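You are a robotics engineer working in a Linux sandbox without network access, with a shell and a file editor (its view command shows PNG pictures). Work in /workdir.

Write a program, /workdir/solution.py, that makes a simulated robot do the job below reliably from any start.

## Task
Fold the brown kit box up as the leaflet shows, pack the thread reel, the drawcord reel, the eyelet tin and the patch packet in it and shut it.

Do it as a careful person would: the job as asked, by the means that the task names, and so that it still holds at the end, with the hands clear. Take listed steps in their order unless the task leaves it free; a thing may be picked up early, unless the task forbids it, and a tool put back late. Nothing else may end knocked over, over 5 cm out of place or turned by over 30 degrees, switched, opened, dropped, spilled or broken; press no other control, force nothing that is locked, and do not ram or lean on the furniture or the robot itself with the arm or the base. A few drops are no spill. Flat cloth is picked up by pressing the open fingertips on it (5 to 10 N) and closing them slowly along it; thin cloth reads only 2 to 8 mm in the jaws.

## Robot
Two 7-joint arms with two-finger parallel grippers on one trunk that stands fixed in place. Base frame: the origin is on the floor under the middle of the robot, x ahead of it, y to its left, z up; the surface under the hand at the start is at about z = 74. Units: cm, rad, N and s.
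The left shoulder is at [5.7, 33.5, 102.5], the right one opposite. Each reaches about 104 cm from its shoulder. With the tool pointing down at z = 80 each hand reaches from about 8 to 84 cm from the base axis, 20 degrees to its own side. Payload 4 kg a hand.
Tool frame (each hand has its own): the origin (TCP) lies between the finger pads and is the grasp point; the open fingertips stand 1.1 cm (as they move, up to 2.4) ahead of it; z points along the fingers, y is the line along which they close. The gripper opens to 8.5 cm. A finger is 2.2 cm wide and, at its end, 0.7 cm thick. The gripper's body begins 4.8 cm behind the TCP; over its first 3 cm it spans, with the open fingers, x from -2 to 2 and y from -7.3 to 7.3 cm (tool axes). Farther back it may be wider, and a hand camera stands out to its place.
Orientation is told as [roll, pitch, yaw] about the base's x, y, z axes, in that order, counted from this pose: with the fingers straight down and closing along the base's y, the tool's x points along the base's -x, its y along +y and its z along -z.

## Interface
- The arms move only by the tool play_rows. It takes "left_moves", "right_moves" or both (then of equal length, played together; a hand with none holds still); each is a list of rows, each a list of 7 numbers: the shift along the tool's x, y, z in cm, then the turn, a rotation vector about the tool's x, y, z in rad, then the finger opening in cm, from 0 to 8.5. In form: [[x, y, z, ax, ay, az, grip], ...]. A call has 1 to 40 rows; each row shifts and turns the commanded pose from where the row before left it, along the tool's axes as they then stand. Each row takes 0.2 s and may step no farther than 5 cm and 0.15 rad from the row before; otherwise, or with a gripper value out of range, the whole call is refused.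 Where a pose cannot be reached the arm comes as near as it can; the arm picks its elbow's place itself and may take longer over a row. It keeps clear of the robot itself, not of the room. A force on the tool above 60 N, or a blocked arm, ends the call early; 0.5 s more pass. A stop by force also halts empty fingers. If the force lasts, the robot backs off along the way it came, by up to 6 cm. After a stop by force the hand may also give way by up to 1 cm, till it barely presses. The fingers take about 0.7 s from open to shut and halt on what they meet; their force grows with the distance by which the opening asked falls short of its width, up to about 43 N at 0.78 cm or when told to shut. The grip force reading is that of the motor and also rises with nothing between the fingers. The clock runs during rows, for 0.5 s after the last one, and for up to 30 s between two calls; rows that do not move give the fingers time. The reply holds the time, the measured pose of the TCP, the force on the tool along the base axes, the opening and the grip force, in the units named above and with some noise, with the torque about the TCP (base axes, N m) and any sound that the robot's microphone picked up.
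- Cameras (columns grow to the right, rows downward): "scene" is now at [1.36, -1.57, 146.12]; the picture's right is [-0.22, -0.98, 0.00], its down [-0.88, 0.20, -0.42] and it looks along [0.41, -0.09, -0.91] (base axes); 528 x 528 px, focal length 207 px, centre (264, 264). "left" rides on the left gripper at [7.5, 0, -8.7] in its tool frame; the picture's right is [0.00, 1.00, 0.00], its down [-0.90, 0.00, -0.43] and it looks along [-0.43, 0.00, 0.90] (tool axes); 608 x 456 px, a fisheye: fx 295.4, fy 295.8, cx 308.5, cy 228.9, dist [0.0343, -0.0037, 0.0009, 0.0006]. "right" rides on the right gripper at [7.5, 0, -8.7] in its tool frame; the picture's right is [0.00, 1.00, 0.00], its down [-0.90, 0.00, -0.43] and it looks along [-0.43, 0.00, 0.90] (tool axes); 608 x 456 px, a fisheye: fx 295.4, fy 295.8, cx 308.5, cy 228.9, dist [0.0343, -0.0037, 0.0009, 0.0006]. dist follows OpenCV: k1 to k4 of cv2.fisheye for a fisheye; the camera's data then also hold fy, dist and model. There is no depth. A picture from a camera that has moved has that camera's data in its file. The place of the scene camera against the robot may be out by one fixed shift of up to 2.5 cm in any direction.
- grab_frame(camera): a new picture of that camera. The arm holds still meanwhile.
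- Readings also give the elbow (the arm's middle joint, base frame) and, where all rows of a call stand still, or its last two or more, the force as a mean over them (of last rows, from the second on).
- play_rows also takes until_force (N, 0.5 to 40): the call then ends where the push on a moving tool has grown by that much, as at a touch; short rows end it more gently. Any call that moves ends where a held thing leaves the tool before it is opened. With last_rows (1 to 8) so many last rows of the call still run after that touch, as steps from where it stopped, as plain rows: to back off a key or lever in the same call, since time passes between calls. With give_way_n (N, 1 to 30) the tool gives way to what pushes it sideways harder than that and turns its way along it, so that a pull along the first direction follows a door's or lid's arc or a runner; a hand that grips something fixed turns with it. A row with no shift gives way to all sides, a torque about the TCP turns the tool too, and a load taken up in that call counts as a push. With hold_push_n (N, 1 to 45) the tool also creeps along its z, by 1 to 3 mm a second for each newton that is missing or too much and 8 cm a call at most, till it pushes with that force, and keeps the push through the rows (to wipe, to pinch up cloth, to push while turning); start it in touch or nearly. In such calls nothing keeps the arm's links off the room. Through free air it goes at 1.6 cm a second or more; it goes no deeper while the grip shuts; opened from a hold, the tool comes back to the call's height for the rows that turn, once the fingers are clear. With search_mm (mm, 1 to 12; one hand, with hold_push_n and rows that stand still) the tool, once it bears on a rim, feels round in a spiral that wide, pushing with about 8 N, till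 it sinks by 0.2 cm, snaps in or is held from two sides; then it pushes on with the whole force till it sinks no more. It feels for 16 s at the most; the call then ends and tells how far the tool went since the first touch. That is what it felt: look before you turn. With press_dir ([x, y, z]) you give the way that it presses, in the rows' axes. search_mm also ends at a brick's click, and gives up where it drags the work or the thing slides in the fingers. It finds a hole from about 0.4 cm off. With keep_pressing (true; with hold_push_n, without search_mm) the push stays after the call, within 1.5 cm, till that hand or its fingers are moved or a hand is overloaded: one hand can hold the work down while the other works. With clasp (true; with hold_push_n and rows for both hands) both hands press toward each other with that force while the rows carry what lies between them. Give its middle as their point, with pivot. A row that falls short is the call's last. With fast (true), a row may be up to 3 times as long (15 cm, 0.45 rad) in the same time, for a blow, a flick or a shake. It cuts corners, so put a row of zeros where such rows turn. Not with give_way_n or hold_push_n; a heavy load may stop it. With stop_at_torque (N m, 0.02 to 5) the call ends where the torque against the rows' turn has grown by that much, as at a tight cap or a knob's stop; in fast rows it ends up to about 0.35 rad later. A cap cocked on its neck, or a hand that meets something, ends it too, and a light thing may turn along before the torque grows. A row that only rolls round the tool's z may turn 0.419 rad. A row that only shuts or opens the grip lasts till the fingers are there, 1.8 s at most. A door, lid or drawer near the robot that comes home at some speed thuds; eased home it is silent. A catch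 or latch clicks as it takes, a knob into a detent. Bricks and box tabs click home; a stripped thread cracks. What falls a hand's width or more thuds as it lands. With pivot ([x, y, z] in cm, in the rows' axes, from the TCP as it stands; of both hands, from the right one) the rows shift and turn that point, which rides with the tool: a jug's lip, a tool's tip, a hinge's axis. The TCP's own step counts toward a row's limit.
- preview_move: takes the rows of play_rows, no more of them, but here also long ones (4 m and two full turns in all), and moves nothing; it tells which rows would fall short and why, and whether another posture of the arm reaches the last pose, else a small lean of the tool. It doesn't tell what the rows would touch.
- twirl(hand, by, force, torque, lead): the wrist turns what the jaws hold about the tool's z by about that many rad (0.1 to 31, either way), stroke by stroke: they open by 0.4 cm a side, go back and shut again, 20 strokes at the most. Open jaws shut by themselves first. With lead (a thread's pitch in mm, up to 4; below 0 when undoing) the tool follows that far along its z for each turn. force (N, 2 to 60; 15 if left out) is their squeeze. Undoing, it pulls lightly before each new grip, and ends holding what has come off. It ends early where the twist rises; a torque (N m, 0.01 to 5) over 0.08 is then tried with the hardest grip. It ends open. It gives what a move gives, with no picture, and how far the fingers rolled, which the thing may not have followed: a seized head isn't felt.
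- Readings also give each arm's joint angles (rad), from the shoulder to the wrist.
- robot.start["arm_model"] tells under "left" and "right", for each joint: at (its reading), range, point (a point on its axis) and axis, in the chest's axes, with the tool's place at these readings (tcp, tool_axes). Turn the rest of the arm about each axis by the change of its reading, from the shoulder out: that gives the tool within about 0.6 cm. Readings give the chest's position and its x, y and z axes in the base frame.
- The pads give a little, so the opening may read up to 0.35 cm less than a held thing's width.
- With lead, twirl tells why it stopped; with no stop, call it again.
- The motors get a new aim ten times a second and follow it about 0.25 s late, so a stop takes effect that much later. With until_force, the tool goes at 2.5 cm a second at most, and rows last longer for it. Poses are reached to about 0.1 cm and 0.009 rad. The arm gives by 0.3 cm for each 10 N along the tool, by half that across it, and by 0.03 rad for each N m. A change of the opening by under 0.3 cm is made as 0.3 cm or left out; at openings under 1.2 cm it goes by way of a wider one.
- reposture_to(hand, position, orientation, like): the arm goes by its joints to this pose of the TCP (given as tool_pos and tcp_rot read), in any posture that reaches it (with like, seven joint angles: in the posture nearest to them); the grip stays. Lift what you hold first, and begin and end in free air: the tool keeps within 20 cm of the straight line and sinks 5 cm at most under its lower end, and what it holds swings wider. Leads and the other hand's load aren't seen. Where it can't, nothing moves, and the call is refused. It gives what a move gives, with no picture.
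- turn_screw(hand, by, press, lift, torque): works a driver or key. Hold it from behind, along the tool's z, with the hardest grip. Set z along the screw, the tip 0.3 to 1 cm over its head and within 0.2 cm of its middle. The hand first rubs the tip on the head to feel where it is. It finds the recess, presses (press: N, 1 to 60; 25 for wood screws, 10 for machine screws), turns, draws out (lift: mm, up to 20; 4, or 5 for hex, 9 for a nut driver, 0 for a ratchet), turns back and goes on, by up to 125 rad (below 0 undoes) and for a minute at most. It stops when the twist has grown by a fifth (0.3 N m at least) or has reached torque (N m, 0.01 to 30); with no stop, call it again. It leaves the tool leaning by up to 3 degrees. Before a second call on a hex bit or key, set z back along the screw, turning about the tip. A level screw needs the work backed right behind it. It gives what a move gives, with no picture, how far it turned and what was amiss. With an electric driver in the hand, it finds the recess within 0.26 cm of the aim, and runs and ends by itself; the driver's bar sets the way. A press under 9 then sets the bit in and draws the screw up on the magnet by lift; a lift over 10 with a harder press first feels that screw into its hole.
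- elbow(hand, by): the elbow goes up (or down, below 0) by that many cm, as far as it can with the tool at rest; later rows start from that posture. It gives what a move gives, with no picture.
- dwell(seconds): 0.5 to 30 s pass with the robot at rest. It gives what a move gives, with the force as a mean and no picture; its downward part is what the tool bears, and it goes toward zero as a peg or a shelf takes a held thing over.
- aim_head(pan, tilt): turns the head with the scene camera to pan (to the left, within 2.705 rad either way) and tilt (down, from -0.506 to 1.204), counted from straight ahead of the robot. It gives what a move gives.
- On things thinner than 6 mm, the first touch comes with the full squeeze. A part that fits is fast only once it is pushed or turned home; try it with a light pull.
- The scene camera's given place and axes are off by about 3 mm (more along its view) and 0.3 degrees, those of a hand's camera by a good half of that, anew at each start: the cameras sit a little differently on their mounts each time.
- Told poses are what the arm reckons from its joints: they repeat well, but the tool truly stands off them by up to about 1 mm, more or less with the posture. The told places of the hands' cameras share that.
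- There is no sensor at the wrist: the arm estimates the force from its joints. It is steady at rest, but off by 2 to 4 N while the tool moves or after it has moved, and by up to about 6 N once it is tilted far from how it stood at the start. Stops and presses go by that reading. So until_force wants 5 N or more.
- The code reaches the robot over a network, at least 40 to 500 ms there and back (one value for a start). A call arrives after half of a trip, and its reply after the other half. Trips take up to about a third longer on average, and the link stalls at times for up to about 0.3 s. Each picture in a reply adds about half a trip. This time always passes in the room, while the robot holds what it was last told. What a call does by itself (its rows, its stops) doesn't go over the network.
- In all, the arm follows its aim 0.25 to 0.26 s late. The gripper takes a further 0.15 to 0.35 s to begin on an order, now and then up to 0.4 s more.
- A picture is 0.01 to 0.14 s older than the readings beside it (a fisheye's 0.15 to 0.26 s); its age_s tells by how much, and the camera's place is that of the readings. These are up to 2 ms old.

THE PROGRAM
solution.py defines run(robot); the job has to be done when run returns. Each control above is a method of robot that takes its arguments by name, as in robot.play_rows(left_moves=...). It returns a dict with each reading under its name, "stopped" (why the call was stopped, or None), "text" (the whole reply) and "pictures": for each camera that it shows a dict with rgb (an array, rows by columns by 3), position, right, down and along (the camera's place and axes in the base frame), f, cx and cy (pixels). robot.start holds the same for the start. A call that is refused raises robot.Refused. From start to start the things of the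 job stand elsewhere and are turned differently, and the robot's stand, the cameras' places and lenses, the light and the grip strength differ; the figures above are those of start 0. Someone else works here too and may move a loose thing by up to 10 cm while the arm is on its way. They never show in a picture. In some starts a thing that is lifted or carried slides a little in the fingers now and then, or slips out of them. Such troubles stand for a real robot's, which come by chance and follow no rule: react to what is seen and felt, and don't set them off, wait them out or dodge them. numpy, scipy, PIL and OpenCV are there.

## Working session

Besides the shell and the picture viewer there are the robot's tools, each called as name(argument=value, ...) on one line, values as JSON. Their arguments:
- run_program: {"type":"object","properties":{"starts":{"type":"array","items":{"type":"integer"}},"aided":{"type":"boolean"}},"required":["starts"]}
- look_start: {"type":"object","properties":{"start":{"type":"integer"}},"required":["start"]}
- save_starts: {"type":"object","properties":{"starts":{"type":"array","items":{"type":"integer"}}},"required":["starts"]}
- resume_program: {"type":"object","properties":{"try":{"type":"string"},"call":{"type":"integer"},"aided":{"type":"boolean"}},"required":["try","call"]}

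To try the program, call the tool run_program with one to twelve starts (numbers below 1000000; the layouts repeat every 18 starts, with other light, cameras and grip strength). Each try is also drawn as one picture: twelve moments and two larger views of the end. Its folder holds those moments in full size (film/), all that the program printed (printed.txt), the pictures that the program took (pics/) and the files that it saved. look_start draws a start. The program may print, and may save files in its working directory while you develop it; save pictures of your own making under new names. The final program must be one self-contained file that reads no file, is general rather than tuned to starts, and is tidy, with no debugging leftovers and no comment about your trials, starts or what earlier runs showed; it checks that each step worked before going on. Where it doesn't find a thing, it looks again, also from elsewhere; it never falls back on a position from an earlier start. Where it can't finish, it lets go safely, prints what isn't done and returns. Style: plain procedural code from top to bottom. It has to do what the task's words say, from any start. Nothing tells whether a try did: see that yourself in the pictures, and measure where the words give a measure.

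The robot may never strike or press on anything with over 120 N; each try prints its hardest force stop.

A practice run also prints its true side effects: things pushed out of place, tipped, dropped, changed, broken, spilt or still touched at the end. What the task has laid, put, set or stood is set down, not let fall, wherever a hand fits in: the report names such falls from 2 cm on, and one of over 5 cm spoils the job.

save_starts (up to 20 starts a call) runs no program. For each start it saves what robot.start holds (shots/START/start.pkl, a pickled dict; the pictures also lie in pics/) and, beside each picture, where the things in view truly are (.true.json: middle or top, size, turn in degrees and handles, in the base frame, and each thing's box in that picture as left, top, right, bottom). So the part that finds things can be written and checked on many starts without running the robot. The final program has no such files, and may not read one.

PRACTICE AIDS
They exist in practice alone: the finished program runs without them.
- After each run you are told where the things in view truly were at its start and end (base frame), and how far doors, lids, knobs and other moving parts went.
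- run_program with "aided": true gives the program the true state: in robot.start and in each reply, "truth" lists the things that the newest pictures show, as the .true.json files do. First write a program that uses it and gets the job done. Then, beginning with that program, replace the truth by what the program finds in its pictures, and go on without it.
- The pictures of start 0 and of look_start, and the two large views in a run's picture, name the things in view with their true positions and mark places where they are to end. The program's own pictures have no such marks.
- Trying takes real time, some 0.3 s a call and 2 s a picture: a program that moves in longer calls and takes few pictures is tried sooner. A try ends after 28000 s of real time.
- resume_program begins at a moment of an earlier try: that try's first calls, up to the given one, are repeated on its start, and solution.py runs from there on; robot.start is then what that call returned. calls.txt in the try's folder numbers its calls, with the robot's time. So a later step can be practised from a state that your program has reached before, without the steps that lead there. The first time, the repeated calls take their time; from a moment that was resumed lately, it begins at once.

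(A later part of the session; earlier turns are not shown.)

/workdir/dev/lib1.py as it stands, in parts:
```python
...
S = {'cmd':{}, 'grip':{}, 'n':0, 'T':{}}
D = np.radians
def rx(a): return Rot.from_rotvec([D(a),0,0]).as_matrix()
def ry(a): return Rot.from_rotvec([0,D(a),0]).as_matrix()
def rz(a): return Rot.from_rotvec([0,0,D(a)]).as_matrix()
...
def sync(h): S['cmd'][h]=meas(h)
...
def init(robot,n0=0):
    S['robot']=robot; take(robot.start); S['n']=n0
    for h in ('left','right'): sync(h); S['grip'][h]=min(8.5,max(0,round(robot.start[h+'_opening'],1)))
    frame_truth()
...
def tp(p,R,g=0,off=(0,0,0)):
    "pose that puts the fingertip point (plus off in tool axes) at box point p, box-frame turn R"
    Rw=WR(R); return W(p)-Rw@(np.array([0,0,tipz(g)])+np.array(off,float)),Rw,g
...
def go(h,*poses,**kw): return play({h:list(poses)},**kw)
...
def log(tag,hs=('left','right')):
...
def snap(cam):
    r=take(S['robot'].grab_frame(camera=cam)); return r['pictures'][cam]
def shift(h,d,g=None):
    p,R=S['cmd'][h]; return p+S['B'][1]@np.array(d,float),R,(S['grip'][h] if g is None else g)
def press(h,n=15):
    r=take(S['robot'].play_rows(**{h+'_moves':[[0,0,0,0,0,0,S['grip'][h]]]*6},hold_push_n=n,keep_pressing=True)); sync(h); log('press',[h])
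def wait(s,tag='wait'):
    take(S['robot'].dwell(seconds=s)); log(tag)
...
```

View /workdir/dev/m0.png

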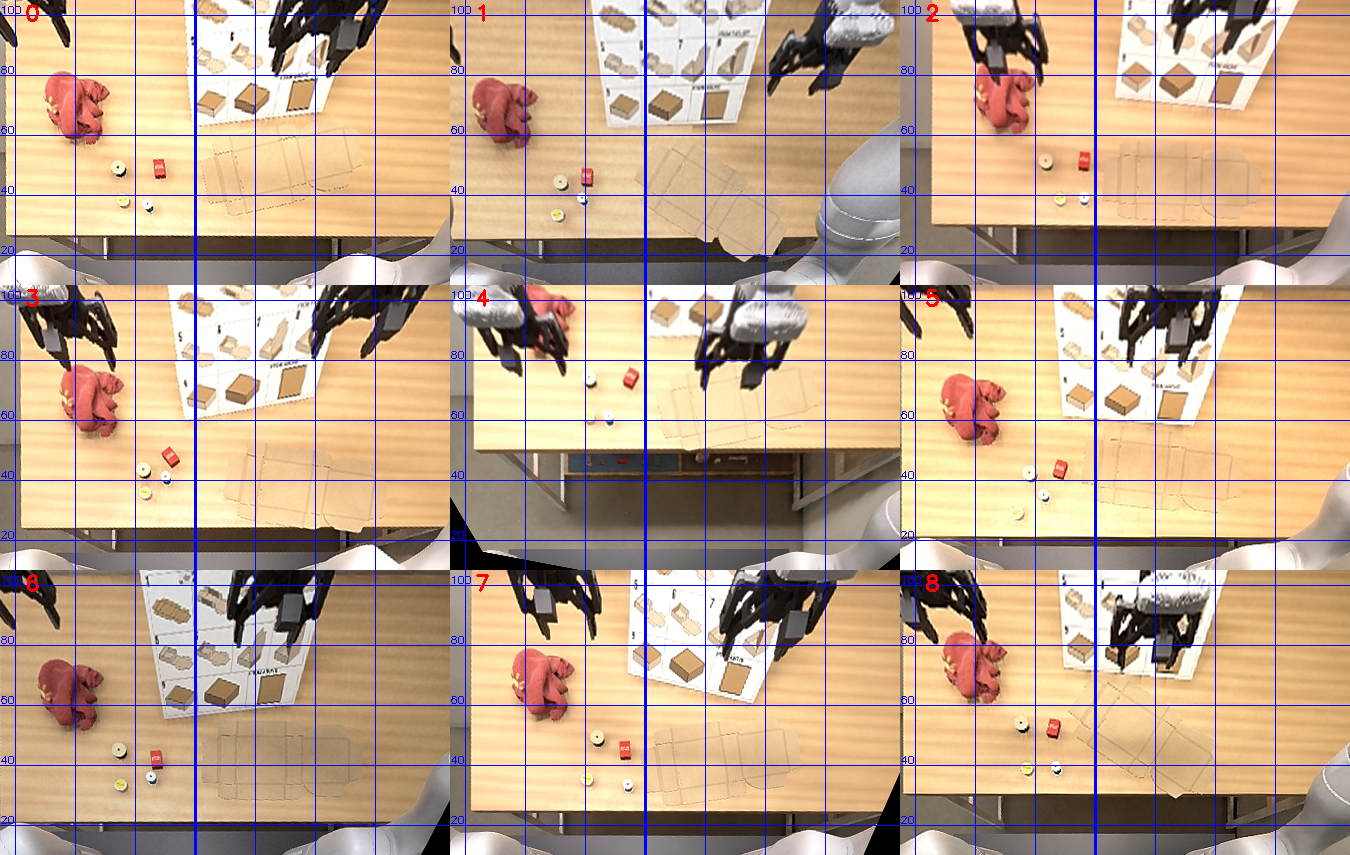

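View /workdir/dev/m1.png

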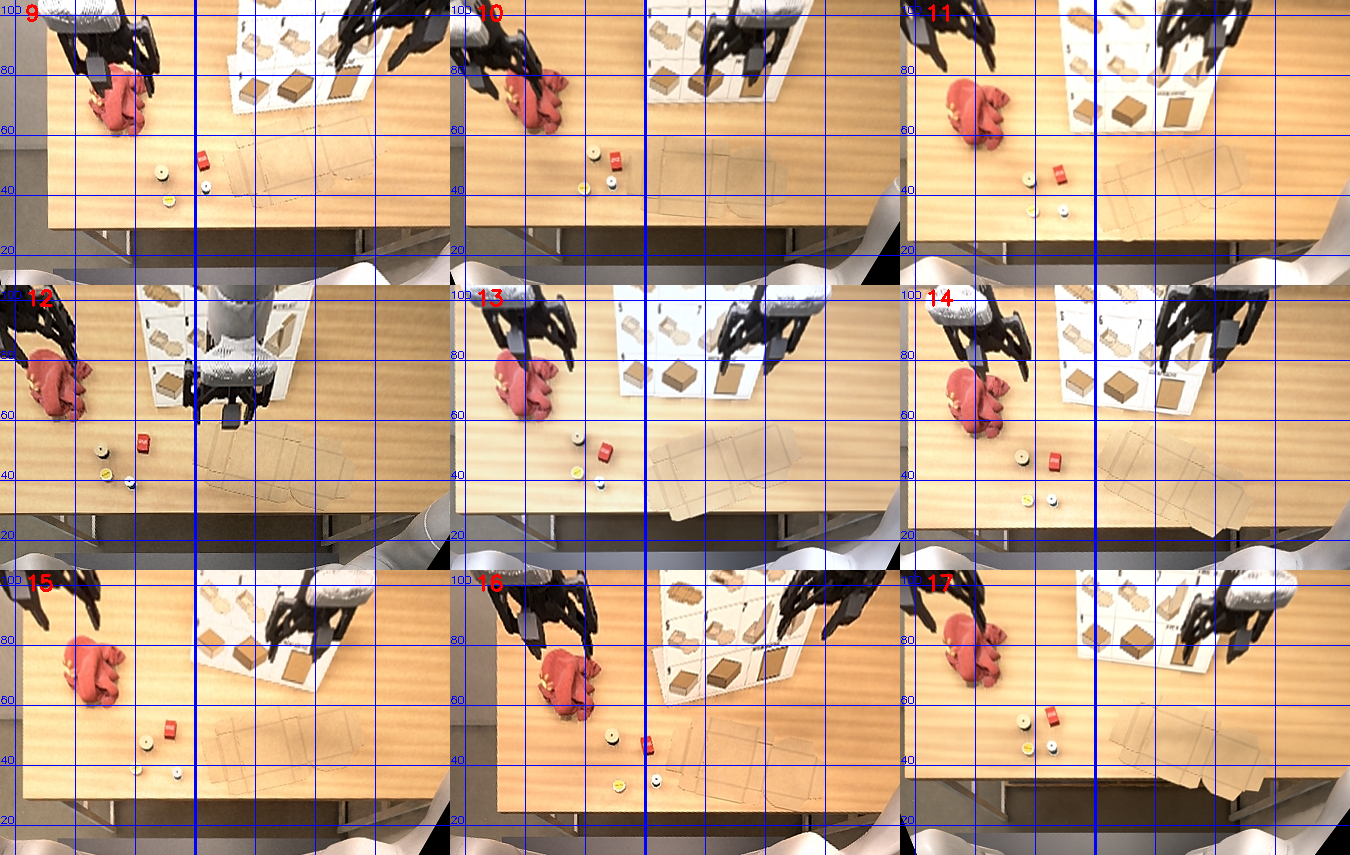

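```bash
cd /workdir && cat dev/lib1.py > solution.py; cat >> solution.py <<'E'
def run(robot):
    init(robot)
    I=np.eye(3)
    go('right',tp([0,-14,22],I),tag='right away'); snap('right')
    HR=rx(30)
    go('right',tp([0,-4,15],HR),tp([0,-4,1.2],HR),tag='holder above')
    go('right',tp([0,-4,0],HR),step=0.2,until_force=6,tag='touch')
    go('right',shift('right',[0,0,-0.9]),settle=2,tag='hold')
    h='left'
    Q=rx(-15)
    go(h,tp([-13.6,3,18],Q,0,(-1.1,0,0)),tp([-13.6,3,0.8],Q,0,(-1.1,0,0)),tag='above')
    go(h,shift(h,[0,0,-1.5]),step=0.2,until_force=5,tag='table')
    go(h,shift(h,[0,0,0.04]),settle=2,tag='up')
    go(h,shift(h,[2,0,0]),step=0.1,until_force=5,tag='edge')
    go(h,shift(h,[0.1,0,0]),settle=2,tag='preload')
    x0=S['cmd'][h][0].copy(); L=5.1
    for a in (5,10,15,20,30,40):
        go(h,(x0+S['B'][1]@np.array([L*(1-np.cos(D(a))),0,L*np.sin(D(a))]),S['cmd'][h][1],0),step=0.3,settle=2,tag=f'arc{a}')
    snap('left');snap('right')
    go(h,shift(h,[-3,0,0]),settle=2,tag='release')
    wait(3); wait(10)
E
```

```text
(no output)
```

run_program(starts=[2], aided=true)

```text
start 2: the program ran to its end; ended at 49 s after 21 calls; force stops 0; side effects: kit box is still touched; picture: runs/006_start2/film.png
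truly, at the start (base frame, cm): brown kit box middle [44.1, -22.2, 74.1], turned 178.0 degrees; thread reel middle [36.9, 2.9, 75.6], turned 80.0 degrees; brown kit box inside top [44.1, -22.3, 74.3], turned 178.0 degrees; drawcord reel middle [48.8, 15.1, 75.2], turned 59.0 degrees; eyelet tin middle [37.3, 10.6, 75.0], turned -76.0 degrees; patch packet middle [49.5, 2.9, 75.1], turned -96.0 degrees; red long-sleeved top middle [69.1, 29.3, 76.4], its own corners (two of the hem, then the upper outer ends) [[70.4, 38.9, 74.5], [77.9, 20.7, 74.3], [71.6, 25.0, 74.8], [63.6, 28.7, 74.3]], the middle of its top edge [75.7, 31.7, 74.1], 20% lying open; brown kit box left side middle [54.3, -22.4, 74.1], turned to -0.0 degrees (shut 90.0, open 0.0); brown kit box left front ear middle [54.6, -11.7, 74.1], turned to -0.0 degrees (shut 90.0, open 0.0); brown kit box front wall middle [44.4, -11.4, 74.1], turned to -0.0 degrees (shut 90.0, open 0.0); brown kit box inner wall middle [44.6, -5.7, 74.1], turned to 0.0 degrees (shut 90.0, open 0.0); brown kit box wall top middle [44.5, -8.6, 74.1], turned to -0.0 degrees (shut 90.0, open 0.0); brown kit box left back ear middle [54.0, -33.1, 74.1], turned to 0.0 degrees (shut 90.0, open 0.0); brown kit box back wall middle [43.8, -32.9, 74.1], turned to -0.0 degrees (shut 90.0, open 0.0); brown kit box right side middle [33.9, -21.9, 74.1], turned to -0.0 degrees (shut 90.0, open 0.0); brown kit box right front ear middle [34.2, -11.2, 74.1], turned to -0.0 degrees (shut 90.0, open 0.0)
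truly, at the end (base frame, cm): brown kit box middle [44.5, -22.2, 74.1], turned 177.0 degrees; thread reel middle [36.9, 2.9, 75.6], turned 80.0 degrees; brown kit box inside top [44.5, -22.4, 74.3], turned 177.0 degrees; drawcord reel middle [48.8, 15.1, 75.2], turned 59.0 degrees; eyelet tin middle [37.3, 10.6, 75.0], turned -76.0 degrees; patch packet middle [49.5, 2.9, 75.1], turned -96.0 degrees; brown kit box back wall middle [44.0, -32.9, 74.1], turned to -0.0 degrees (shut 90.0, open 0.0); brown kit box right side middle [34.3, -21.7, 74.1], turned to -0.0 degrees (shut 90.0, open 0.0); brown kit box right front ear middle [34.8, -11.0, 74.2], turned to 0.0 degrees (shut 90.0, open 0.0); brown kit box right back ear middle [33.8, -32.4, 74.2], turned to 0.0 degrees (shut 90.0, open 0.0); brown kit box left side middle [54.7, -22.7, 74.2], turned to 0.0 degrees (shut 90.0, open 0.0); brown kit box left back ear middle [54.2, -33.4, 74.2], turned to 0.0 degrees (shut 90.0, open 0.0); brown kit box lid middle [43.5, -43.1, 74.1], turned to 0.0 degrees (shut 90.0, open 0.0); brown kit box front wall middle [45.0, -11.5, 74.2], turned to 0.0 degrees (shut 90.0, open 0.0); brown kit box right lid wing middle [34.3, -43.0, 74.2], turned to 0.0 degrees (shut 90.0, open 0.0); brown kit box left lid wing middle [52.6, -43.9, 74.2], turned to 0.0 degrees (shut 90.0, open 0.0)
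truly, parts that move: brown kit box left side turns from 90 (shut) to 0 (open) degrees: -0 at the start, -0 to -0 on the way, 0 at the end; brown kit box left front ear turns from 90 (shut) to 0 (open) degrees: -0 at the start, -0 to -0 on the way, -0 at the end; brown kit box front wall turns from 90 (shut) to 0 (open) degrees: -0 at the start, -0 to -0 on the way, 0 at the end; brown kit box inner wall turns from 90 (shut) to 0 (open) degrees: 0 at the start, 0 to 0 on the way, 0 at the end; brown kit box wall top turns from 90 (shut) to 0 (open) degrees: -0 at the start, -0 to -0 on the way, -0 at the end; brown kit box left back ear turns from 90 (shut) to 0 (open) degrees: 0 at the start, 0 to 0 on the way, 0 at the end; brown kit box back wall turns from 90 (shut) to 0 (open) degrees: -0 at the start, -0 to -0 on the way, -0 at the end; brown kit box right side turns from 90 (shut) to 0 (open) degrees: -0 at the start, -0 to -0 on the way, -0 at the end
ght away: r[ -0.08 -13.99  22.07] F[0.4 0.2 0.9] w0.0 box=[44.1, -22.2, 74.1],178
#3 holder above: r[-0.07 -3.95  1.18] F[-0.8  0.2  1.3] w0.0 box=[44.1, -22.2, 74.1],178
#4 touch: r[-0.03 -4.06  0.44] F[-1.4  0.1  2.2] w0.0 box=[44.1, -22.2, 74.1],179 STOP stopped in row 6 (right hand): the force on the tool changed by as much as was asked; the commanded pose now l [stopped in row 6 (right hand): the force on the tool changed by as much as was asked; the commanded pose now lies on the row's line, as far along as the tool got]
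#5 hold: r[-0.04 -4.05  0.32] F[-4.7 -1.5 22.5] w0.0 ERR0.77,0.005 box=[44.1, -22.2, 74.1],179
#6 above: l[-14.69   2.93   0.77] F[-2.   0.5  1.9] w0.0 box=[44.1, -22.2, 74.1],179
#7 table: l[-14.73   2.99   0.05] F[-0.8 -2.1  3.5] w0.0 box=[44.1, -22.2, 74.1],179 STOP stopped in row 7 (left hand): the force on the tool changed by as much as was asked; the commanded pose now li [stopped in row 7 (left hand): the force on the tool changed by as much as was asked; the commanded pose now lies on the row's line, as far along as the tool got]
#8 up: l[-14.73   2.97   0.05] F[-0.7 -2.3  3.2] w0.0 box=[44.1, -22.2, 74.1],179
#9 edge: l[-13.47   3.02   0.07] F[-1.9 -1.2  0.5] w0.0 box=[44.5, -22.2, 74.1],177 STOP stopped in row 14 (left hand): the force on the tool changed by as much as was asked; the commanded pose now l [stopped in row 14 (left hand): the force on the tool changed by as much as was asked; the commanded pose now lies on the row's line, as far along as the tool got]
#10 preload: l[-13.42   3.04   0.11] F[-2.2 -0.8  0. ] w0.0 box=[44.5, -22.2, 74.2],177
#11 arc5: l[-13.41   2.92   0.56] F[ 1.9 -1.9  1.7] w0.0 box=[44.5, -22.2, 74.1],177
#12 arc10: l[-13.35   2.97   0.91] F[-2.4  0.3  1.7] w0.0 box=[44.5, -22.2, 74.1],177
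#13 arc15: l[-13.21   3.02   1.4 ] F[-1.4  0.1  2. ] w0.0 box=[44.5, -22.2, 74.1],177
#14 arc20: l[-13.1    2.96   1.8 ] F[-0.5 -0.8  1.6] w0.0 box=[44.5, -22.2, 74.1],177
#15 arc30: l[-12.74   2.96   2.63] F[-0.9 -0.1  0.8] w0.0 box=[44.5, -22.2, 74.1],177
#16 arc40: l[-12.23   2.93   3.31] F[-2.8 -2.   1.7] w0.0 box=[44.5, -22.2, 74.1],177
#19 release: l[-15.23   2.99   3.32] F[-0.3 -0.2  1.8] w0.0 box=[44.5, -22.2, 74.1],177
#20 wait: l[-15.23   2.99   3.32] F[-0.2 -0.1  1.8] w0.0 r[ 0.09 -4.09  0.47] F[-1.7  1.2  1.1] w0.0 ERR0.93,0.006 box=[44.5, -22.2, 74.1],177
#21 wait: l[-15.23   2.99   3.32] F[-0.2 -0.1  1.8] w0.0 r[ 0.09 -4.09  0.47] F[-1.8  1.3  0.9] w0.0 ERR0.93,0.006 box=[44.5, -22.2, 74.1],177
```

```bash
cd /workdir && cat dev/lib1.py > solution.py; cat >> solution.py <<'E'
def run(robot):
    init(robot)
    I=np.eye(3)
    go('right',tp([0,-14,22],I),tag='right away'); snap('right')
    HR=ry(25)@rz(180)@rz(180)
    g=8.5
    go('right',tp([3,0,15],HR,g),tp([3,0,1.0],HR,g),tag='holder above')
    press('right',25)
    h='left'
    Q=ry(-0)@rx(-15)
    go(h,tp([-13.6,1,18],Q,0,(1.1,0,0))if 0 else tp([-13.6,1,18],Q,0,(-1.1,0,0)),tp([-13.6,1,0.8],Q,0,(-1.1,0,0)),tag='above')
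    go(h,shift(h,[0,0,-1.5]),step=0.2,until_force=5,tag='table')
    go(h,shift(h,[0,0,0.08]),settle=2,tag='up')
    for i in range(6):
        go(h,shift(h,[0.2,0,0]),settle=2,tag=None); log('edge')
    x0=S['cmd'][h][0].copy(); L=5.1
    for a in (5,10,15,20,30,40):
        go(h,(x0+S['B'][1]@np.array([L*(1-np.cos(D(a))),0,L*np.sin(D(a))]),S['cmd'][h][1],0),step=0.3,settle=2,tag=None); log(f'arc{a}')
    snap('left');snap('right')
    go(h,shift(h,[-3,0,0]),settle=2,tag='release')
    wait(3); wait(10)
E
```

```text
(no output)
```

run_program(starts=[2], aided=true)

```text
start 2: the program ran to its end; ended at 52 s after 24 calls; force stops 0; side effects: kit box is still touched; picture: runs/007_start2/film.png
truly, at the start (base frame, cm): brown kit box middle [44.1, -22.2, 74.1], turned 178.0 degrees; thread reel middle [36.9, 2.9, 75.6], turned 80.0 degrees; brown kit box inside top [44.1, -22.3, 74.3], turned 178.0 degrees; drawcord reel middle [48.8, 15.1, 75.2], turned 59.0 degrees; eyelet tin middle [37.3, 10.6, 75.0], turned -76.0 degrees; patch packet middle [49.5, 2.9, 75.1], turned -96.0 degrees; red long-sleeved top middle [69.1, 29.3, 76.4], its own corners (two of the hem, then the upper outer ends) [[70.4, 38.9, 74.5], [77.9, 20.7, 74.3], [71.6, 25.0, 74.8], [63.6, 28.7, 74.3]], the middle of its top edge [75.7, 31.7, 74.1], 20% lying open; brown kit box left side middle [54.3, -22.4, 74.1], turned to -0.0 degrees (shut 90.0, open 0.0); brown kit box left front ear middle [54.6, -11.7, 74.1], turned to -0.0 degrees (shut 90.0, open 0.0); brown kit box front wall middle [44.4, -11.4, 74.1], turned to -0.0 degrees (shut 90.0, open 0.0); brown kit box inner wall middle [44.6, -5.7, 74.1], turned to 0.0 degrees (shut 90.0, open 0.0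); brown kit box wall top middle [44.5, -8.6, 74.1], turned to -0.0 degrees (shut 90.0, open 0.0); brown kit box left back ear middle [54.0, -33.1, 74.1], turned to 0.0 degrees (shut 90.0, open 0.0); brown kit box back wall middle [43.8, -32.9, 74.1], turned to -0.0 degrees (shut 90.0, open 0.0); brown kit box right side middle [33.9, -21.9, 74.1], turned to -0.0 degrees (shut 90.0, open 0.0); brown kit box right front ear middle [34.2, -11.2, 74.1], turned to -0.0 degrees (shut 90.0, open 0.0)
truly, at the end (base frame, cm): brown kit box middle [44.1, -22.1, 74.1], turned 178.0 degrees; thread reel middle [36.9, 2.9, 75.6], turned 80.0 degrees; brown kit box inside top [44.1, -22.3, 74.3], turned 178.0 degrees; drawcord reel middle [48.8, 15.1, 75.2], turned 59.0 degrees; eyelet tin middle [37.3, 10.6, 75.0], turned -76.0 degrees; patch packet middle [49.5, 2.9, 75.1], turned -96.0 degrees; brown kit box left side middle [54.3, -22.4, 74.1], turned to 0.0 degrees (shut 90.0, open 0.0); brown kit box right side middle [33.9, -21.8, 74.2], turned to 0.6 degrees (shut 90.0, open 0.0); brown kit box back wall middle [43.8, -32.8, 74.1], turned to 0.0 degrees (shut 90.0, open 0.0); brown kit box front wall middle [44.4, -11.4, 74.2], turned to 0.0 degrees (shut 90.0, open 0.0); brown kit box right front ear middle [34.2, -11.1, 74.2], turned to 0.0 degrees (shut 90.0, open 0.0); brown kit box left back ear middle [54.0, -33.1, 74.1], turned to 0.0 degrees (shut 90.0, open 0.0); brown kit box left front ear middle [54.6, -11.7, 74.2], turned to -0.0 degrees (shut 90.0, open 0.0); brown kit box wall top middle [44.5, -8.5, 74.2], turned to -0.0 degrees (shut 90.0, open 0.0); brown kit box right back ear middle [33.6, -32.5, 74.2], turned to 0.0 degrees (shut 90.0, open 0.0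); brown kit box inner wall middle [44.5, -5.7, 74.2], turned to -0.0 degrees (shut 90.0, open 0.0)
truly, parts that move: brown kit box left side turns from 90 (shut) to 0 (open) degrees: -0 at the start, -0 to -0 on the way, 0 at the end; brown kit box left front ear turns from 90 (shut) to 0 (open) degrees: -0 at the start, -0 to -0 on the way, -0 at the end; brown kit box front wall turns from 90 (shut) to 0 (open) degrees: -0 at the start, -0 to -0 on the way, 0 at the end; brown kit box inner wall turns from 90 (shut) to 0 (open) degrees: 0 at the start, 0 to 0 on the way, -0 at the end; brown kit box wall top turns from 90 (shut) to 0 (open) degrees: -0 at the start, -0 to -0 on the way, -0 at the end; brown kit box left back ear turns from 90 (shut) to 0 (open) degrees: 0 at the start, 0 to 0 on the way, 0 at the end; brown kit box back wall turns from 90 (shut) to 0 (open) degrees: -0 at the start, -0 to -0 on the way, 0 at the end; brown kit box right side turns from 90 (shut) to 0 (open) degrees: -0 at the start, -0 to 3.3 on the way, 0.6 at the end
 74.1],178
#5 above: l[-14.61   0.9    0.82] F[0.6 0.9 0.8] w0.0 box=[44.1, -22.2, 74.1],178
#6 table: l[-14.57   0.95   0.05] F[-0.  -2.4  2.1] w0.0 box=[44.1, -22.2, 74.1],178 STOP stopped in row 6 (left hand): the force on the tool changed by as much as was asked; the commanded pose now li [stopped in row 6 (left hand): the force on the tool changed by as much as was asked; the commanded pose now lies on the row's line, as far along as the tool got]
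#7 up: l[-14.64   0.96   0.18] F[ 1.5 -2.2  0.8] w0.0 box=[44.1, -22.2, 74.1],178
#8 edge: l[-14.44   0.99   0.18] F[-2.  -2.2  0.9] w0.0 r[ 2.77 -0.02  0.62] F[ 3.1 -2.7 26.4] w8.6 box=[44.1, -22.2, 74.1],178
#9 edge: l[-14.23   0.96   0.09] F[-1.5 -0.9  1.7] w0.0 r[ 2.77 -0.02  0.62] F[ 3.1 -2.7 26.5] w8.6 box=[44.1, -22.1, 74.1],178
#10 edge: l[-14.07   0.95   0.11] F[-1.2 -0.8 -0.3] w0.0 r[ 2.77 -0.02  0.62] F[ 3.1 -2.6 26.5] w8.6 box=[44.1, -22.1, 74.1],178
#11 edge: l[-13.85   0.94   0.12] F[-2.7 -1.   1.6] w0.0 r[ 2.77 -0.01  0.61] F[ 3.2 -2.6 26.4] w8.6 box=[44.1, -22.1, 74.1],178
#12 edge: l[-13.81   0.96   0.15] F[-5.2 -1.1  1.5] w0.0 r[ 2.77 -0.01  0.61] F[ 3.3 -2.7 26.4] w8.6 box=[44.1, -22.1, 74.1],178
#13 edge: l[-13.8    0.97   0.13] F[-7.3  0.3  2.3] w0.0 ERR0.43,0.009 r[ 2.77 -0.01  0.61] F[ 3.3 -2.5 26.2] w8.6 box=[44.1, -22.1, 74.1],178
#14 arc5: l[-13.81   0.96   0.43] F[-6.2 -0.1 -1.1] w0.0 ERR0.47,0.009 r[ 2.77 -0.01  0.61] F[ 3.2 -2.6 26.3] w8.6 Rs=3 box=[44.1, -22.1, 74.1],178
#15 arc10: l[-13.29   0.99   1.07] F[-0.6 -2.5  0.9] w0.0 r[ 2.77 -0.01  0.61] F[ 3.2 -2.6 26.5] w8.6 Rs=1 box=[44.1, -22.1, 74.1],178
#16 arc15: l[-13.2    0.93   1.47] F[1.7 1.  0.7] w0.0 r[ 2.77 -0.01  0.61] F[ 3.  -2.5 26.5] w8.6 Rs=1 box=[44.1, -22.1, 74.1],178
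#17 arc20: l[-13.07   0.91   1.88] F[-1.9 -1.   1.7] w0.0 r[ 2.76 -0.    0.61] F[ 2.9 -2.6 26.5] w8.6 Rs=1 box=[44.1, -22.1, 74.1],178
#18 arc30: l[-12.75   0.88   2.67] F[-1.5 -0.1  0.9] w0.0 r[ 2.76 -0.    0.61] F[ 3.  -2.5 26.4] w8.6 Rs=1 box=[44.1, -22.1, 74.1],178
#19 arc40: l[-12.26   0.93   3.38] F[-0.7 -1.2  2.2] w0.0 r[ 2.76 -0.    0.61] F[ 3.  -2.4 26.5] w8.6 Rs=1 box=[44.1, -22.1, 74.1],178
#22 release: l[-15.24   1.     3.4 ] F[-0.1 -3.2  2.3] w0.0 Rs=1 box=[44.1, -22.1, 74.1],178
#23 wait: l[-15.22   1.     3.4 ] F[-0.2 -3.3  2.2] w0.0 r[2.74 0.01 0.61] F[ 3.  -2.2 26.5] w8.6 Rs=1 box=[44.1, -22.1, 74.1],178
#24 wait: l[-15.22   1.     3.4 ] F[-0.1 -3.2  2.2] w0.0 r[2.73 0.02 0.61] F[ 2.8 -2.2 26.4] w8.6 Rs=1 box=[44.1, -22.1, 74.1],178
```

```bash
cd /workdir && cat dev/lib1.py > solution.py; cat >> solution.py <<'E'
def run(robot):
    init(robot)
    I=np.eye(3)
    go('right',tp([0,-14,22],I),tag='right away'); snap('right')
    HR=rx(20)@ry(20)
    HR=ry(25)
    g=8.5
    go('right',tp([3,0,15],HR,g),tp([3,0,1.0],HR,g),tag='holder above')
    press('right',30)
    h='left'
    # tip shape on the free table
    P=[8,24.5]
    S0=np.array([0,38,0])
    for nm,Q in (('0',I),('x-15',rx(-15)),('x-30',rx(-30)),('x-45',rx(-45)),('y-15',ry(-15)),('y-30',ry(-30)),('y-45',ry(-45))):
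        go(h,tp([-2,47,6],Q),tp([-2,47,1.5],Q),tag=None)
        go(h,shift(h,[0,0,-2.5]),step=0.2,until_force=5,tag=None)
        go(h,shift(h,[0,0,-0.15]),settle=2,tag=nm)
        go(h,shift(h,[0,0,5]),tag=None); sync(h)
    go(h,shift(h,[0,0,12]),tag=None)
    for nm,Q,off,x in (('padback vertical',rz(-90),(0,0,0),-13.9),('padback ramp15',ry(-15)@rz(-90),(0,0,0),-13.9),('side vertical',I,(0,0,0),-14.4)):
        print(nm)
        go(h,tp([x,1,12],Q),tp([x,1,0.8],Q),tag=None)
        go(h,shift(h,[0,0,-1.5]),step=0.2,until_force=5,tag=None)
        go(h,shift(h,[0,0,-0.08]),settle=2,tag='down')
        for i in range(4):
            go(h,shift(h,[0.4,0,0]),settle=2,tag='edge')
        x0=S['cmd'][h][0].copy(); L=5.1
        for a in (4,8,12,16,25):
            go(h,(x0+S['B'][1]@np.array([L*(1-np.cos(D(a))),0,L*np.sin(D(a))]),S['cmd'][h][1],0),step=0.3,settle=2,tag=f'arc{a}')
        go(h,shift(h,[-3,0,0]),settle=2,tag='release'); sync(h)
        if S['T']['brown kit box right side']['now']>4: break
    wait(3); wait(10)
E
```

```text
(no output)
```

run_program(starts=[2], aided=true)

```text
start 2: the program ran to its end; ended at 101 s after 48 calls; force stops 0; side effects: kit box is still touched; picture: runs/008_start2/film.png
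truly, at the start (base frame, cm): brown kit box middle [44.1, -22.2, 74.1], turned 178.0 degrees; thread reel middle [36.9, 2.9, 75.6], turned 80.0 degrees; brown kit box inside top [44.1, -22.3, 74.3], turned 178.0 degrees; drawcord reel middle [48.8, 15.1, 75.2], turned 59.0 degrees; eyelet tin middle [37.3, 10.6, 75.0], turned -76.0 degrees; patch packet middle [49.5, 2.9, 75.1], turned -96.0 degrees; red long-sleeved top middle [69.1, 29.3, 76.4], its own corners (two of the hem, then the upper outer ends) [[70.4, 38.9, 74.5], [77.9, 20.7, 74.3], [71.6, 25.0, 74.8], [63.6, 28.7, 74.3]], the middle of its top edge [75.7, 31.7, 74.1], 20% lying open; brown kit box left side middle [54.3, -22.4, 74.1], turned to -0.0 degrees (shut 90.0, open 0.0); brown kit box left front ear middle [54.6, -11.7, 74.1], turned to -0.0 degrees (shut 90.0, open 0.0); brown kit box front wall middle [44.4, -11.4, 74.1], turned to -0.0 degrees (shut 90.0, open 0.0); brown kit box inner wall middle [44.6, -5.7, 74.1], turned to 0.0 degrees (shut 90.0, open 0.0); brown kit box wall top middle [44.5, -8.6, 74.1], turned to -0.0 degrees (shut 90.0, open 0.0); brown kit box left back ear middle [54.0, -33.1, 74.1], turned to 0.0 degrees (shut 90.0, open 0.0); brown kit box back wall middle [43.8, -32.9, 74.1], turned to -0.0 degrees (shut 90.0, open 0.0); brown kit box right side middle [33.9, -21.9, 74.1], turned to -0.0 degrees (shut 90.0, open 0.0); brown kit box right front ear middle [34.2, -11.2, 74.1], turned to -0.0 degrees (shut 90.0, open 0.0)
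truly, at the end (base frame, cm): brown kit box middle [44.1, -22.1, 74.1], turned 178.0 degrees; thread reel middle [36.9, 2.9, 75.6], turned 80.0 degrees; brown kit box inside top [44.1, -22.3, 74.3], turned 178.0 degrees; drawcord reel middle [48.8, 15.1, 75.2], turned 59.0 degrees; eyelet tin middle [37.3, 10.6, 75.0], turned -76.0 degrees; patch packet middle [49.5, 2.9, 75.1], turned -96.0 degrees; brown kit box right side middle [33.9, -21.8, 74.4], turned to 5.8 degrees (shut 90.0, open 0.0); brown kit box left side middle [54.3, -22.4, 74.1], turned to 0.0 degrees (shut 90.0, open 0.0); brown kit box back wall middle [43.8, -32.8, 74.1], turned to 0.0 degrees (shut 90.0, open 0.0); brown kit box front wall middle [44.4, -11.4, 74.2], turned to -0.0 degrees (shut 90.0, open 0.0); brown kit box right front ear middle [34.2, -11.1, 74.4], turned to 0.0 degrees (shut 90.0, open 0.0); brown kit box left back ear middle [54.0, -33.1, 74.2], turned to 0.0 degrees (shut 90.0, open 0.0); brown kit box left front ear middle [54.6, -11.6, 74.2], turned to -0.0 degrees (shut 90.0, open 0.0); brown kit box right back ear middle [33.6, -32.5, 74.4], turned to 0.0 degrees (shut 90.0, open 0.0); brown kit box wall top middle [44.5, -8.5, 74.2], turned to -0.0 degrees (shut 90.0, open 0.0); brown kit box inner wall middle [44.5, -5.6, 74.2], turned to -0.0 degrees (shut 90.0, open 0.0)
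truly, parts that move: brown kit box left side turns from 90 (shut) to 0 (open) degrees: -0 at the start, -0 to -0 on the way, 0 at the end; brown kit box left front ear turns from 90 (shut) to 0 (open) degrees: -0 at the start, -0 to -0 on the way, -0 at the end; brown kit box front wall turns from 90 (shut) to 0 (open) degrees: -0 at the start, -0 to -0 on the way, -0 at the end; brown kit box inner wall turns from 90 (shut) to 0 (open) degrees: 0 at the start, 0 to 0 on the way, -0 at the end; brown kit box wall top turns from 90 (shut) to 0 (open) degrees: -0 at the start, -0 to -0 on the way, -0 at the end; brown kit box left back ear turns from 90 (shut) to 0 (open) degrees: 0 at the start, 0 to 0 on the way, 0 at the end; brown kit box back wall turns from 90 (shut) to 0 (open) degrees: -0 at the start, -0 to -0 on the way, 0 at the end; brown kit box right side turns from 90 (shut) to 0 (open) degrees: -0 at the start, -0 to 23.2 on the way, 5.8 at the end
#1 right away: r[ -0.01 -14.07  22.06] F[0.7 0.2 0.9] w0.0 box=[44.1, -22.2, 74.1],178
#3 holder above: r[ 2.92 -0.04  0.94] F[ 1.5 -0.   1.8] w8.5 box=[44.1, -22.2, 74.1],178
#4 press: r[ 2.79 -0.05  0.61] F[ 4.7 -3.  30.6] w8.6 box=[44.1, -22.2, 74.1],178
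#7 0: l[-2.01 47.05 -0.05] F[0.3 0.2 4.7] w0.0 box=[44.1, -22.2, 74.1],178
#11 x-15: l[-1.94 47.06  0.07] F[-0.4 -1.8  7.2] w0.0 box=[44.1, -22.1, 74.1],178
#15 x-30: l[-1.95 46.99  0.16] F[-1.6 -1.9  7.7] w0.0 box=[44.1, -22.1, 74.1],178
#19 x-45: l[-1.98 46.95  0.3 ] F[-1.3 -1.   7.5] w0.0 box=[44.1, -22.1, 74.1],178
#23 y-15: l[-1.98 47.02  0.25] F[ 1.9 -0.7  7.1] w0.0 box=[44.1, -22.1, 74.1],178
#27 y-30: l[-1.62 46.91  2.4 ] F[ 1.6 -1.7  2.2] w0.0 ERR3.59,0.016 box=[44.1, -22.1, 74.1],178
#31 y-45: l[-1.47 46.8   6.2 ] F[ 1.1 -1.5  1.7] w0.0 ERR7.78,0.243 box=[44.1, -22.1, 74.1],178
padback vertical
#36 down: l[-13.78   0.96  -0.06] F[ 1.5 -1.8  3.5] w0.0 box=[44.0, -22.1, 74.1],178
#37 edge: l[-13.49   0.96  -0.05] F[-0.9 -1.2  3.3] w0.0 box=[44.0, -22.1, 74.1],178
#38 edge: l[-13.37   0.98  -0.05] F[-5.8  0.1  3.7] w0.0 ERR0.40,0.007 box=[44.0, -22.1, 74.1],178
#39 edge: l[-13.31   0.97  -0.05] F[-10.7   0.4   3.7] w0.0 ERR0.71,0.016 box=[44.0, -22.1, 74.1],178
#40 edge: l[-13.26   0.97  -0.05] F[-14.8   0.9   4.2] w0.0 ERR1.05,0.022 box=[44.1, -22.1, 74.1],178
#41 arc4: l[-13.26   0.96  -0.04] F[-14.5  -0.7  -0.4] w0.0 ERR1.08,0.023 box=[44.1, -22.1, 74.1],178
#42 arc8: l[-13.2    0.93   0.38] F[-15.6  -0.3  -2.6] w0.0 ERR1.05,0.023 Rs=5 box=[44.1, -22.1, 74.1],178
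#43 arc12: l[-13.18   0.93   0.69] F[-12.4   1.1  -0.1] w0.0 ERR1.10,0.024 Rs=8 box=[44.1, -22.1, 74.1],178
#44 arc16: l[-13.1    0.91   0.99] F[-10.9   0.7  -0.1] w0.0 ERR1.11,0.024 Rs=12 box=[44.1, -22.1, 74.1],178
#45 arc25: l[-12.78   0.93   1.92] F[-13.   -0.7   2.3] w0.0 ERR1.04,0.024 Rs=23 box=[44.1, -22.1, 74.1],179
#46 release: l[-14.7    1.01   2.  ] F[ 1.2 -2.4  1.6] w0.0 Rs=6 box=[44.1, -22.1, 74.1],179
#47 wait: l[-14.7    1.01   2.01] F[ 1.2 -2.4  1.7] w0.0 r[2.73 0.03 0.61] F[ 4.3 -1.6 30.5] w8.6 Rs=6 box=[44.1, -22.1, 74.1],178
#48 wait: l[-14.7    1.01   2.01] F[ 1.2 -2.4  1.6] w0.0 r[2.71 0.04 0.61] F[ 3.9 -1.2 30.7] w8.6 Rs=6 box=[44.1, -22.1, 74.1],178
```

```bash
cd /workdir && cat > dev/last.sh <<'E'
d=$(ls -d /workdir/runs/* | sort | tail -1); echo $d; sed -e 's/STOP stopped in row \([0-9]*\) (\([a-z]*\) hand): the force on the tool changed.*/touch/' $d/printed.txt | cut -c1-${1:-330}
E
sh dev/last.sh
```

```text
/workdir/runs/008_start2
#1 right away: r[ -0.01 -14.07  22.06] F[0.7 0.2 0.9] w0.0 box=[44.1, -22.2, 74.1],178
#3 holder above: r[ 2.92 -0.04  0.94] F[ 1.5 -0.   1.8] w8.5 box=[44.1, -22.2, 74.1],178
#4 press: r[ 2.79 -0.05  0.61] F[ 4.7 -3.  30.6] w8.6 box=[44.1, -22.2, 74.1],178
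#7 0: l[-2.01 47.05 -0.05] F[0.3 0.2 4.7] w0.0 box=[44.1, -22.2, 74.1],178
#11 x-15: l[-1.94 47.06  0.07] F[-0.4 -1.8  7.2] w0.0 box=[44.1, -22.1, 74.1],178
#15 x-30: l[-1.95 46.99  0.16] F[-1.6 -1.9  7.7] w0.0 box=[44.1, -22.1, 74.1],178
#19 x-45: l[-1.98 46.95  0.3 ] F[-1.3 -1.   7.5] w0.0 box=[44.1, -22.1, 74.1],178
#23 y-15: l[-1.98 47.02  0.25] F[ 1.9 -0.7  7.1] w0.0 box=[44.1, -22.1, 74.1],178
#27 y-30: l[-1.62 46.91  2.4 ] F[ 1.6 -1.7  2.2] w0.0 ERR3.59,0.016 box=[44.1, -22.1, 74.1],178
#31 y-45: l[-1.47 46.8   6.2 ] F[ 1.1 -1.5  1.7] w0.0 ERR7.78,0.243 box=[44.1, -22.1, 74.1],178
padback vertical
#36 down: l[-13.78   0.96  -0.06] F[ 1.5 -1.8  3.5] w0.0 box=[44.0, -22.1, 74.1],178
#37 edge: l[-13.49   0.96  -0.05] F[-0.9 -1.2  3.3] w0.0 box=[44.0, -22.1, 74.1],178
#38 edge: l[-13.37   0.98  -0.05] F[-5.8  0.1  3.7] w0.0 ERR0.40,0.007 box=[44.0, -22.1, 74.1],178
#39 edge: l[-13.31   0.97  -0.05] F[-10.7   0.4   3.7] w0.0 ERR0.71,0.016 box=[44.0, -22.1, 74.1],178
#40 edge: l[-13.26   0.97  -0.05] F[-14.8   0.9   4.2] w0.0 ERR1.05,0.022 box=[44.1, -22.1, 74.1],178
#41 arc4: l[-13.26   0.96  -0.04] F[-14.5  -0.7  -0.4] w0.0 ERR1.08,0.023 box=[44.1, -22.1, 74.1],178
#42 arc8: l[-13.2    0.93   0.38] F[-15.6  -0.3  -2.6] w0.0 ERR1.05,0.023 Rs=5 box=[44.1, -22.1, 74.1],178
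#43 arc12: l[-13.18   0.93   0.69] F[-12.4   1.1  -0.1] w0.0 ERR1.10,0.024 Rs=8 box=[44.1, -22.1, 74.1],178
#44 arc16: l[-13.1    0.91   0.99] F[-10.9   0.7  -0.1] w0.0 ERR1.11,0.024 Rs=12 box=[44.1, -22.1, 74.1],178
#45 arc25: l[-12.78   0.93   1.92] F[-13.   -0.7   2.3] w0.0 ERR1.04,0.024 Rs=23 box=[44.1, -22.1, 74.1],179
#46 release: l[-14.7    1.01   2.  ] F[ 1.2 -2.4  1.6] w0.0 Rs=6 box=[44.1, -22.1, 74.1],179
#47 wait: l[-14.7    1.01   2.01] F[ 1.2 -2.4  1.7] w0.0 r[2.73 0.03 0.61] F[ 4.3 -1.6 30.5] w8.6 Rs=6 box=[44.1, -22.1, 74.1],178
#48 wait: l[-14.7    1.01   2.01] F[ 1.2 -2.4  1.6] w0.0 r[2.71 0.04 0.61] F[ 3.9 -1.2 30.7] w8.6 Rs=6 box=[44.1, -22.1, 74.1],178
```

```bash
cd /workdir && cat dev/lib1.py > solution.py; cat >> solution.py <<'E'
def run(robot):
    init(robot)
    I=np.eye(3)
    go('right',tp([0,-14,22],I),tag='right away'); snap('right')
    HR=ry(25); g=8.5
    go('right',tp([4,0,15],HR,g),tp([4,0,1.0],HR,g),tag='holder above')
    press('right',30)
    h='left'
    Q=rz(-90); x=-13.9
    go(h,tp([x,1,20],Q),tp([x,1,0.8],Q),tag=None)
    go(h,shift(h,[0,0,-1.5]),step=0.2,until_force=5,tag=None)
    go(h,shift(h,[0,0,-0.08]),shift(h,[1.5,0,-0.08]),step=0.3,settle=2,tag='edge')
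    x0=S['cmd'][h][0].copy(); L=5.1
    go(h,*[(x0+S['B'][1]@np.array([L*(1-np.cos(D(a))),0,L*np.sin(D(a))]),S['cmd'][h][1],0) for a in range(4,49,4)],settle=2,tag='arc')
    go(h,shift(h,[-4,0,0]),settle=2,tag='release'); sync(h)
    Q=ry(-30)@rz(-90)
    def pt(a,r=3.8,d=0.55): return [-7.65-r*np.cos(D(a))-d*np.sin(D(a)),1,0.15+r*np.sin(D(a))-d*np.cos(D(a))]
    go(h,tp([-15,1,3],Q),tp([-14,1,0.6],Q),tp(pt(15),Q),settle=2,tag='under')
    a0=15
    for a1 in (60,90,105,120,135):
        go(h,*[tp(pt(a),Q if a<90 else ry(-30)@rz(-90)) for a in range(a0,a1+1,5)],settle=2,tag=f'push{a1}')
        if a1==90: wait(5)
        a0=max(15,a1-55)
        go(h,*[tp(pt(a),Q) for a in range(a1,a0-1,-5)],settle=2,tag=f'back{a0}')
        wait(3,'w')
    snap('left'); snap('right')
    wait(30)
E
```

```text
(no output)
```

run_program(starts=[2], aided=true)

```text
start 2: the program ran to its end; ended at 119 s after 29 calls; force stops 1, the hardest at 60 N; side effects: kit box is still touched; picture: runs/009_start2/film.png
truly, at the start (base frame, cm): brown kit box middle [44.1, -22.2, 74.1], turned 178.0 degrees; thread reel middle [36.9, 2.9, 75.6], turned 80.0 degrees; brown kit box inside top [44.1, -22.3, 74.3], turned 178.0 degrees; drawcord reel middle [48.8, 15.1, 75.2], turned 59.0 degrees; eyelet tin middle [37.3, 10.6, 75.0], turned -76.0 degrees; patch packet middle [49.5, 2.9, 75.1], turned -96.0 degrees; red long-sleeved top middle [69.1, 29.3, 76.4], its own corners (two of the hem, then the upper outer ends) [[70.4, 38.9, 74.5], [77.9, 20.7, 74.3], [71.6, 25.0, 74.8], [63.6, 28.7, 74.3]], the middle of its top edge [75.7, 31.7, 74.1], 20% lying open; brown kit box left side middle [54.3, -22.4, 74.1], turned to -0.0 degrees (shut 90.0, open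 0.0); brown kit box left front ear middle [54.6, -11.7, 74.1], turned to -0.0 degrees (shut 90.0, open 0.0); brown kit box front wall middle [44.4, -11.4, 74.1], turned to -0.0 degrees (shut 90.0, open 0.0); brown kit box inner wall middle [44.6, -5.7, 74.1], turned to 0.0 degrees (shut 90.0, open 0.0); brown kit box wall top middle [44.5, -8.6, 74.1], turned to -0.0 degrees (shut 90.0, open 0.0); brown kit box left back ear middle [54.0, -33.1, 74.1], turned to 0.0 degrees (shut 90.0, open 0.0); brown kit box back wall middle [43.8, -32.9, 74.1], turned to -0.0 degrees (shut 90.0, open 0.0); brown kit box right side middle [33.9, -21.9, 74.1], turned to -0.0 degrees (shut 90.0, open 0.0); brown kit box right front ear middle [34.2, -11.2, 74.1], turned to -0.0 degrees (shut 90.0, open 0.0)
truly, at the end (base frame, cm): brown kit box middle [46.4, -22.3, 74.1], turned 179.0 degrees; thread reel middle [36.9, 2.9, 75.6], turned 80.0 degrees; brown kit box inside top [46.4, -22.4, 74.3], turned 179.0 degrees; drawcord reel middle [48.8, 15.1, 75.2], turned 59.0 degrees; eyelet tin middle [37.3, 10.6, 75.0], turned -76.0 degrees; patch packet middle [49.5, 2.9, 75.1], turned -96.0 degrees; brown kit box right side middle [36.5, -22.1, 75.4], turned to 30.0 degrees (shut 90.0, open 0.0); brown kit box left side middle [56.6, -22.5, 74.2], turned to 1.3 degrees (shut 90.0, open 0.0); brown kit box right front ear middle [36.7, -11.3, 75.4], turned to -0.0 degrees (shut 90.0, open 0.0); brown kit box back wall middle [46.2, -33.0, 74.1], turned to -0.0 degrees (shut 90.0, open 0.0); brown kit box front wall middle [46.6, -11.6, 74.2], turned to 0.2 degrees (shut 90.0, open 0.0); brown kit box right back ear middle [36.3, -32.8, 75.4], turned to -0.0 degrees (shut 90.0,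 open 0.0); brown kit box left back ear middle [56.4, -33.1, 74.2], turned to 0.2 degrees (shut 90.0, open 0.0); brown kit box left front ear middle [56.8, -11.7, 74.2], turned to 0.0 degrees (shut 90.0, open 0.0); brown kit box wall top middle [46.7, -8.7, 74.2], turned to -0.0 degrees (shut 90.0, open 0.0); brown kit box inner wall middle [46.7, -5.8, 74.2], turned to -0.0 degrees (shut 90.0, open 0.0)
truly, parts that move: brown kit box left side turns from 90 (shut) to 0 (open) degrees: -0 at the start, -0 to 2.1 on the way, 1.3 at the end; brown kit box left front ear turns from 90 (shut) to 0 (open) degrees: -0 at the start, -0 to 0.1 on the way, 0 at the end; brown kit box front wall turns from 90 (shut) to 0 (open) degrees: -0 at the start, -0 to 0.3 on the way, 0.2 at the end; brown kit box inner wall turns from 90 (shut) to 0 (open) degrees: 0 at the start, 0 to 0 on the way, -0 at the end; brown kit box wall top turns from 90 (shut) to 0 (open) degrees: -0 at the start, -0 to -0 on the way, -0 at the end; brown kit box left back ear turns from 90 (shut) to 0 (open) degrees: 0 at the start, 0 to 0.2 on the way, 0.2 at the end; brown kit box back wall turns from 90 (shut) to 0 (open) degrees: -0 at the start, -0 to 0.7 on the way, -0 at the end; brown kit box right side turns from 90 (shut) to 0 (open) degrees: -0 at the start, -0 to 55.9 on the way, 30 at the end
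3, 74.4],178,tilt2 [stops so far: 1, the hardest at 60 N]
#12 back15: l[-11.6    0.95   0.71] F[-2.2 -1.1  2.4] w0.0 Rs=17 Ls=1 box=[45.5, -22.3, 74.1],178 [stops so far: 1, the hardest at 60 N]
#13 w: l[-11.58   0.95   0.73] F[-2.1 -1.4  2.4] w0.0 r[3.84 0.02 0.71] F[2.3 0.2 4. ] w8.5 Rs=17 Ls=1 box=[45.6, -22.3, 74.1],178 [stops so far: 1, the hardest at 60 N]
#14 push90: l[-8.5   0.9   4.06] F[-2.4 -0.9 -0.4] w0.0 ERR0.33,0.005 Rs=56 Ls=2 BW=0 box=[46.4, -22.3, 74.3],179,tilt1 [stops so far: 1, the hardest at 60 N]
#15 wait: l[-8.45  0.95  4.05] F[-2.4 -1.1  0. ] w0.0 r[3.94 0.02 0.8 ] F[3.2 0.3 5.5] w8.5 Rs=56 Ls=1 box=[46.4, -22.3, 74.3],179,tilt1 [stops so far: 1, the hardest at 60 N]
#16 back35: l[-11.18   1.     1.91] F[ 1.5 -1.3  0.9] w0.0 Rs=30 Ls=1 box=[46.4, -22.3, 74.1],179 [stops so far: 1, the hardest at 60 N]
#17 w: l[-11.17   0.99   1.93] F[ 1.5 -1.2  0.9] w0.0 r[3.82 0.   0.72] F[ 2.1 -0.7  3.8] w8.5 Rs=30 Ls=1 box=[46.4, -22.3, 74.1],179 [stops so far: 1, the hardest at 60 N]
#18 push105: l[-7.26  1.02  3.94] F[-0.5 -1.8  3.7] w0.0 Rs=30 Ls=1 box=[46.4, -22.3, 74.1],179 [stops so far: 1, the hardest at 60 N]
#19 back50: l[-10.61   1.03   2.77] F[2.7 0.4 1.6] w0.0 Rs=30 Ls=1 box=[46.4, -22.3, 74.1],179 [stops so far: 1, the hardest at 60 N]
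#20 w: l[-10.61   1.01   2.79] F[2.6 0.3 1.5] w0.0 r[3.82 0.   0.72] F[ 2.1 -0.6  3.8] w8.5 Rs=30 Ls=1 box=[46.4, -22.3, 74.1],179 [stops so far: 1, the hardest at 60 N]
#21 push120: l[-6.31  0.98  3.74] F[ 1.4 -0.8 -0.5] w0.0 Rs=30 Ls=1 box=[46.4, -22.3, 74.1],179 [stops so far: 1, the hardest at 60 N]
#22 back65: l[-9.83  0.99  3.43] F[ 0.6 -1.4  1.2] w0.0 Rs=30 Ls=1 box=[46.4, -22.3, 74.1],179 [stops so far: 1, the hardest at 60 N]
#23 w: l[-9.82  0.99  3.44] F[ 0.6 -1.3  1.2] w0.0 r[3.82 0.   0.72] F[ 2.1 -0.5  3.8] w8.5 Rs=30 Ls=1 box=[46.4, -22.3, 74.1],179 [stops so far: 1, the hardest at 60 N]
#24 push135: l[-5.4   1.06  3.3 ] F[-2.5 -0.7  0.4] w0.0 Rs=30 Ls=1 box=[46.4, -22.3, 74.1],179 [stops so far: 1, the hardest at 60 N]
#25 back80: l[-8.91  1.01  3.79] F[ 1.7 -1.6  0.4] w0.0 Rs=30 Ls=1 box=[46.4, -22.3, 74.1],179 [stops so far: 1, the hardest at 60 N]
#26 w: l[-8.91  1.01  3.79] F[ 1.7 -1.6  0.3] w0.0 r[3.82 0.   0.72] F[ 1.9 -0.6  3.8] w8.5 Rs=30 Ls=1 box=[46.4, -22.3, 74.1],179 [stops so far: 1, the hardest at 60 N]
#29 wait: l[-8.91  1.01  3.8 ] F[ 1.7 -1.7  0.4] w0.0 r[3.82 0.01 0.72] F[ 1.8 -0.4  3.9] w8.5 Rs=30 Ls=1 box=[46.4, -22.3, 74.1],179 [stops so far: 1, the hardest at 60 N]
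```

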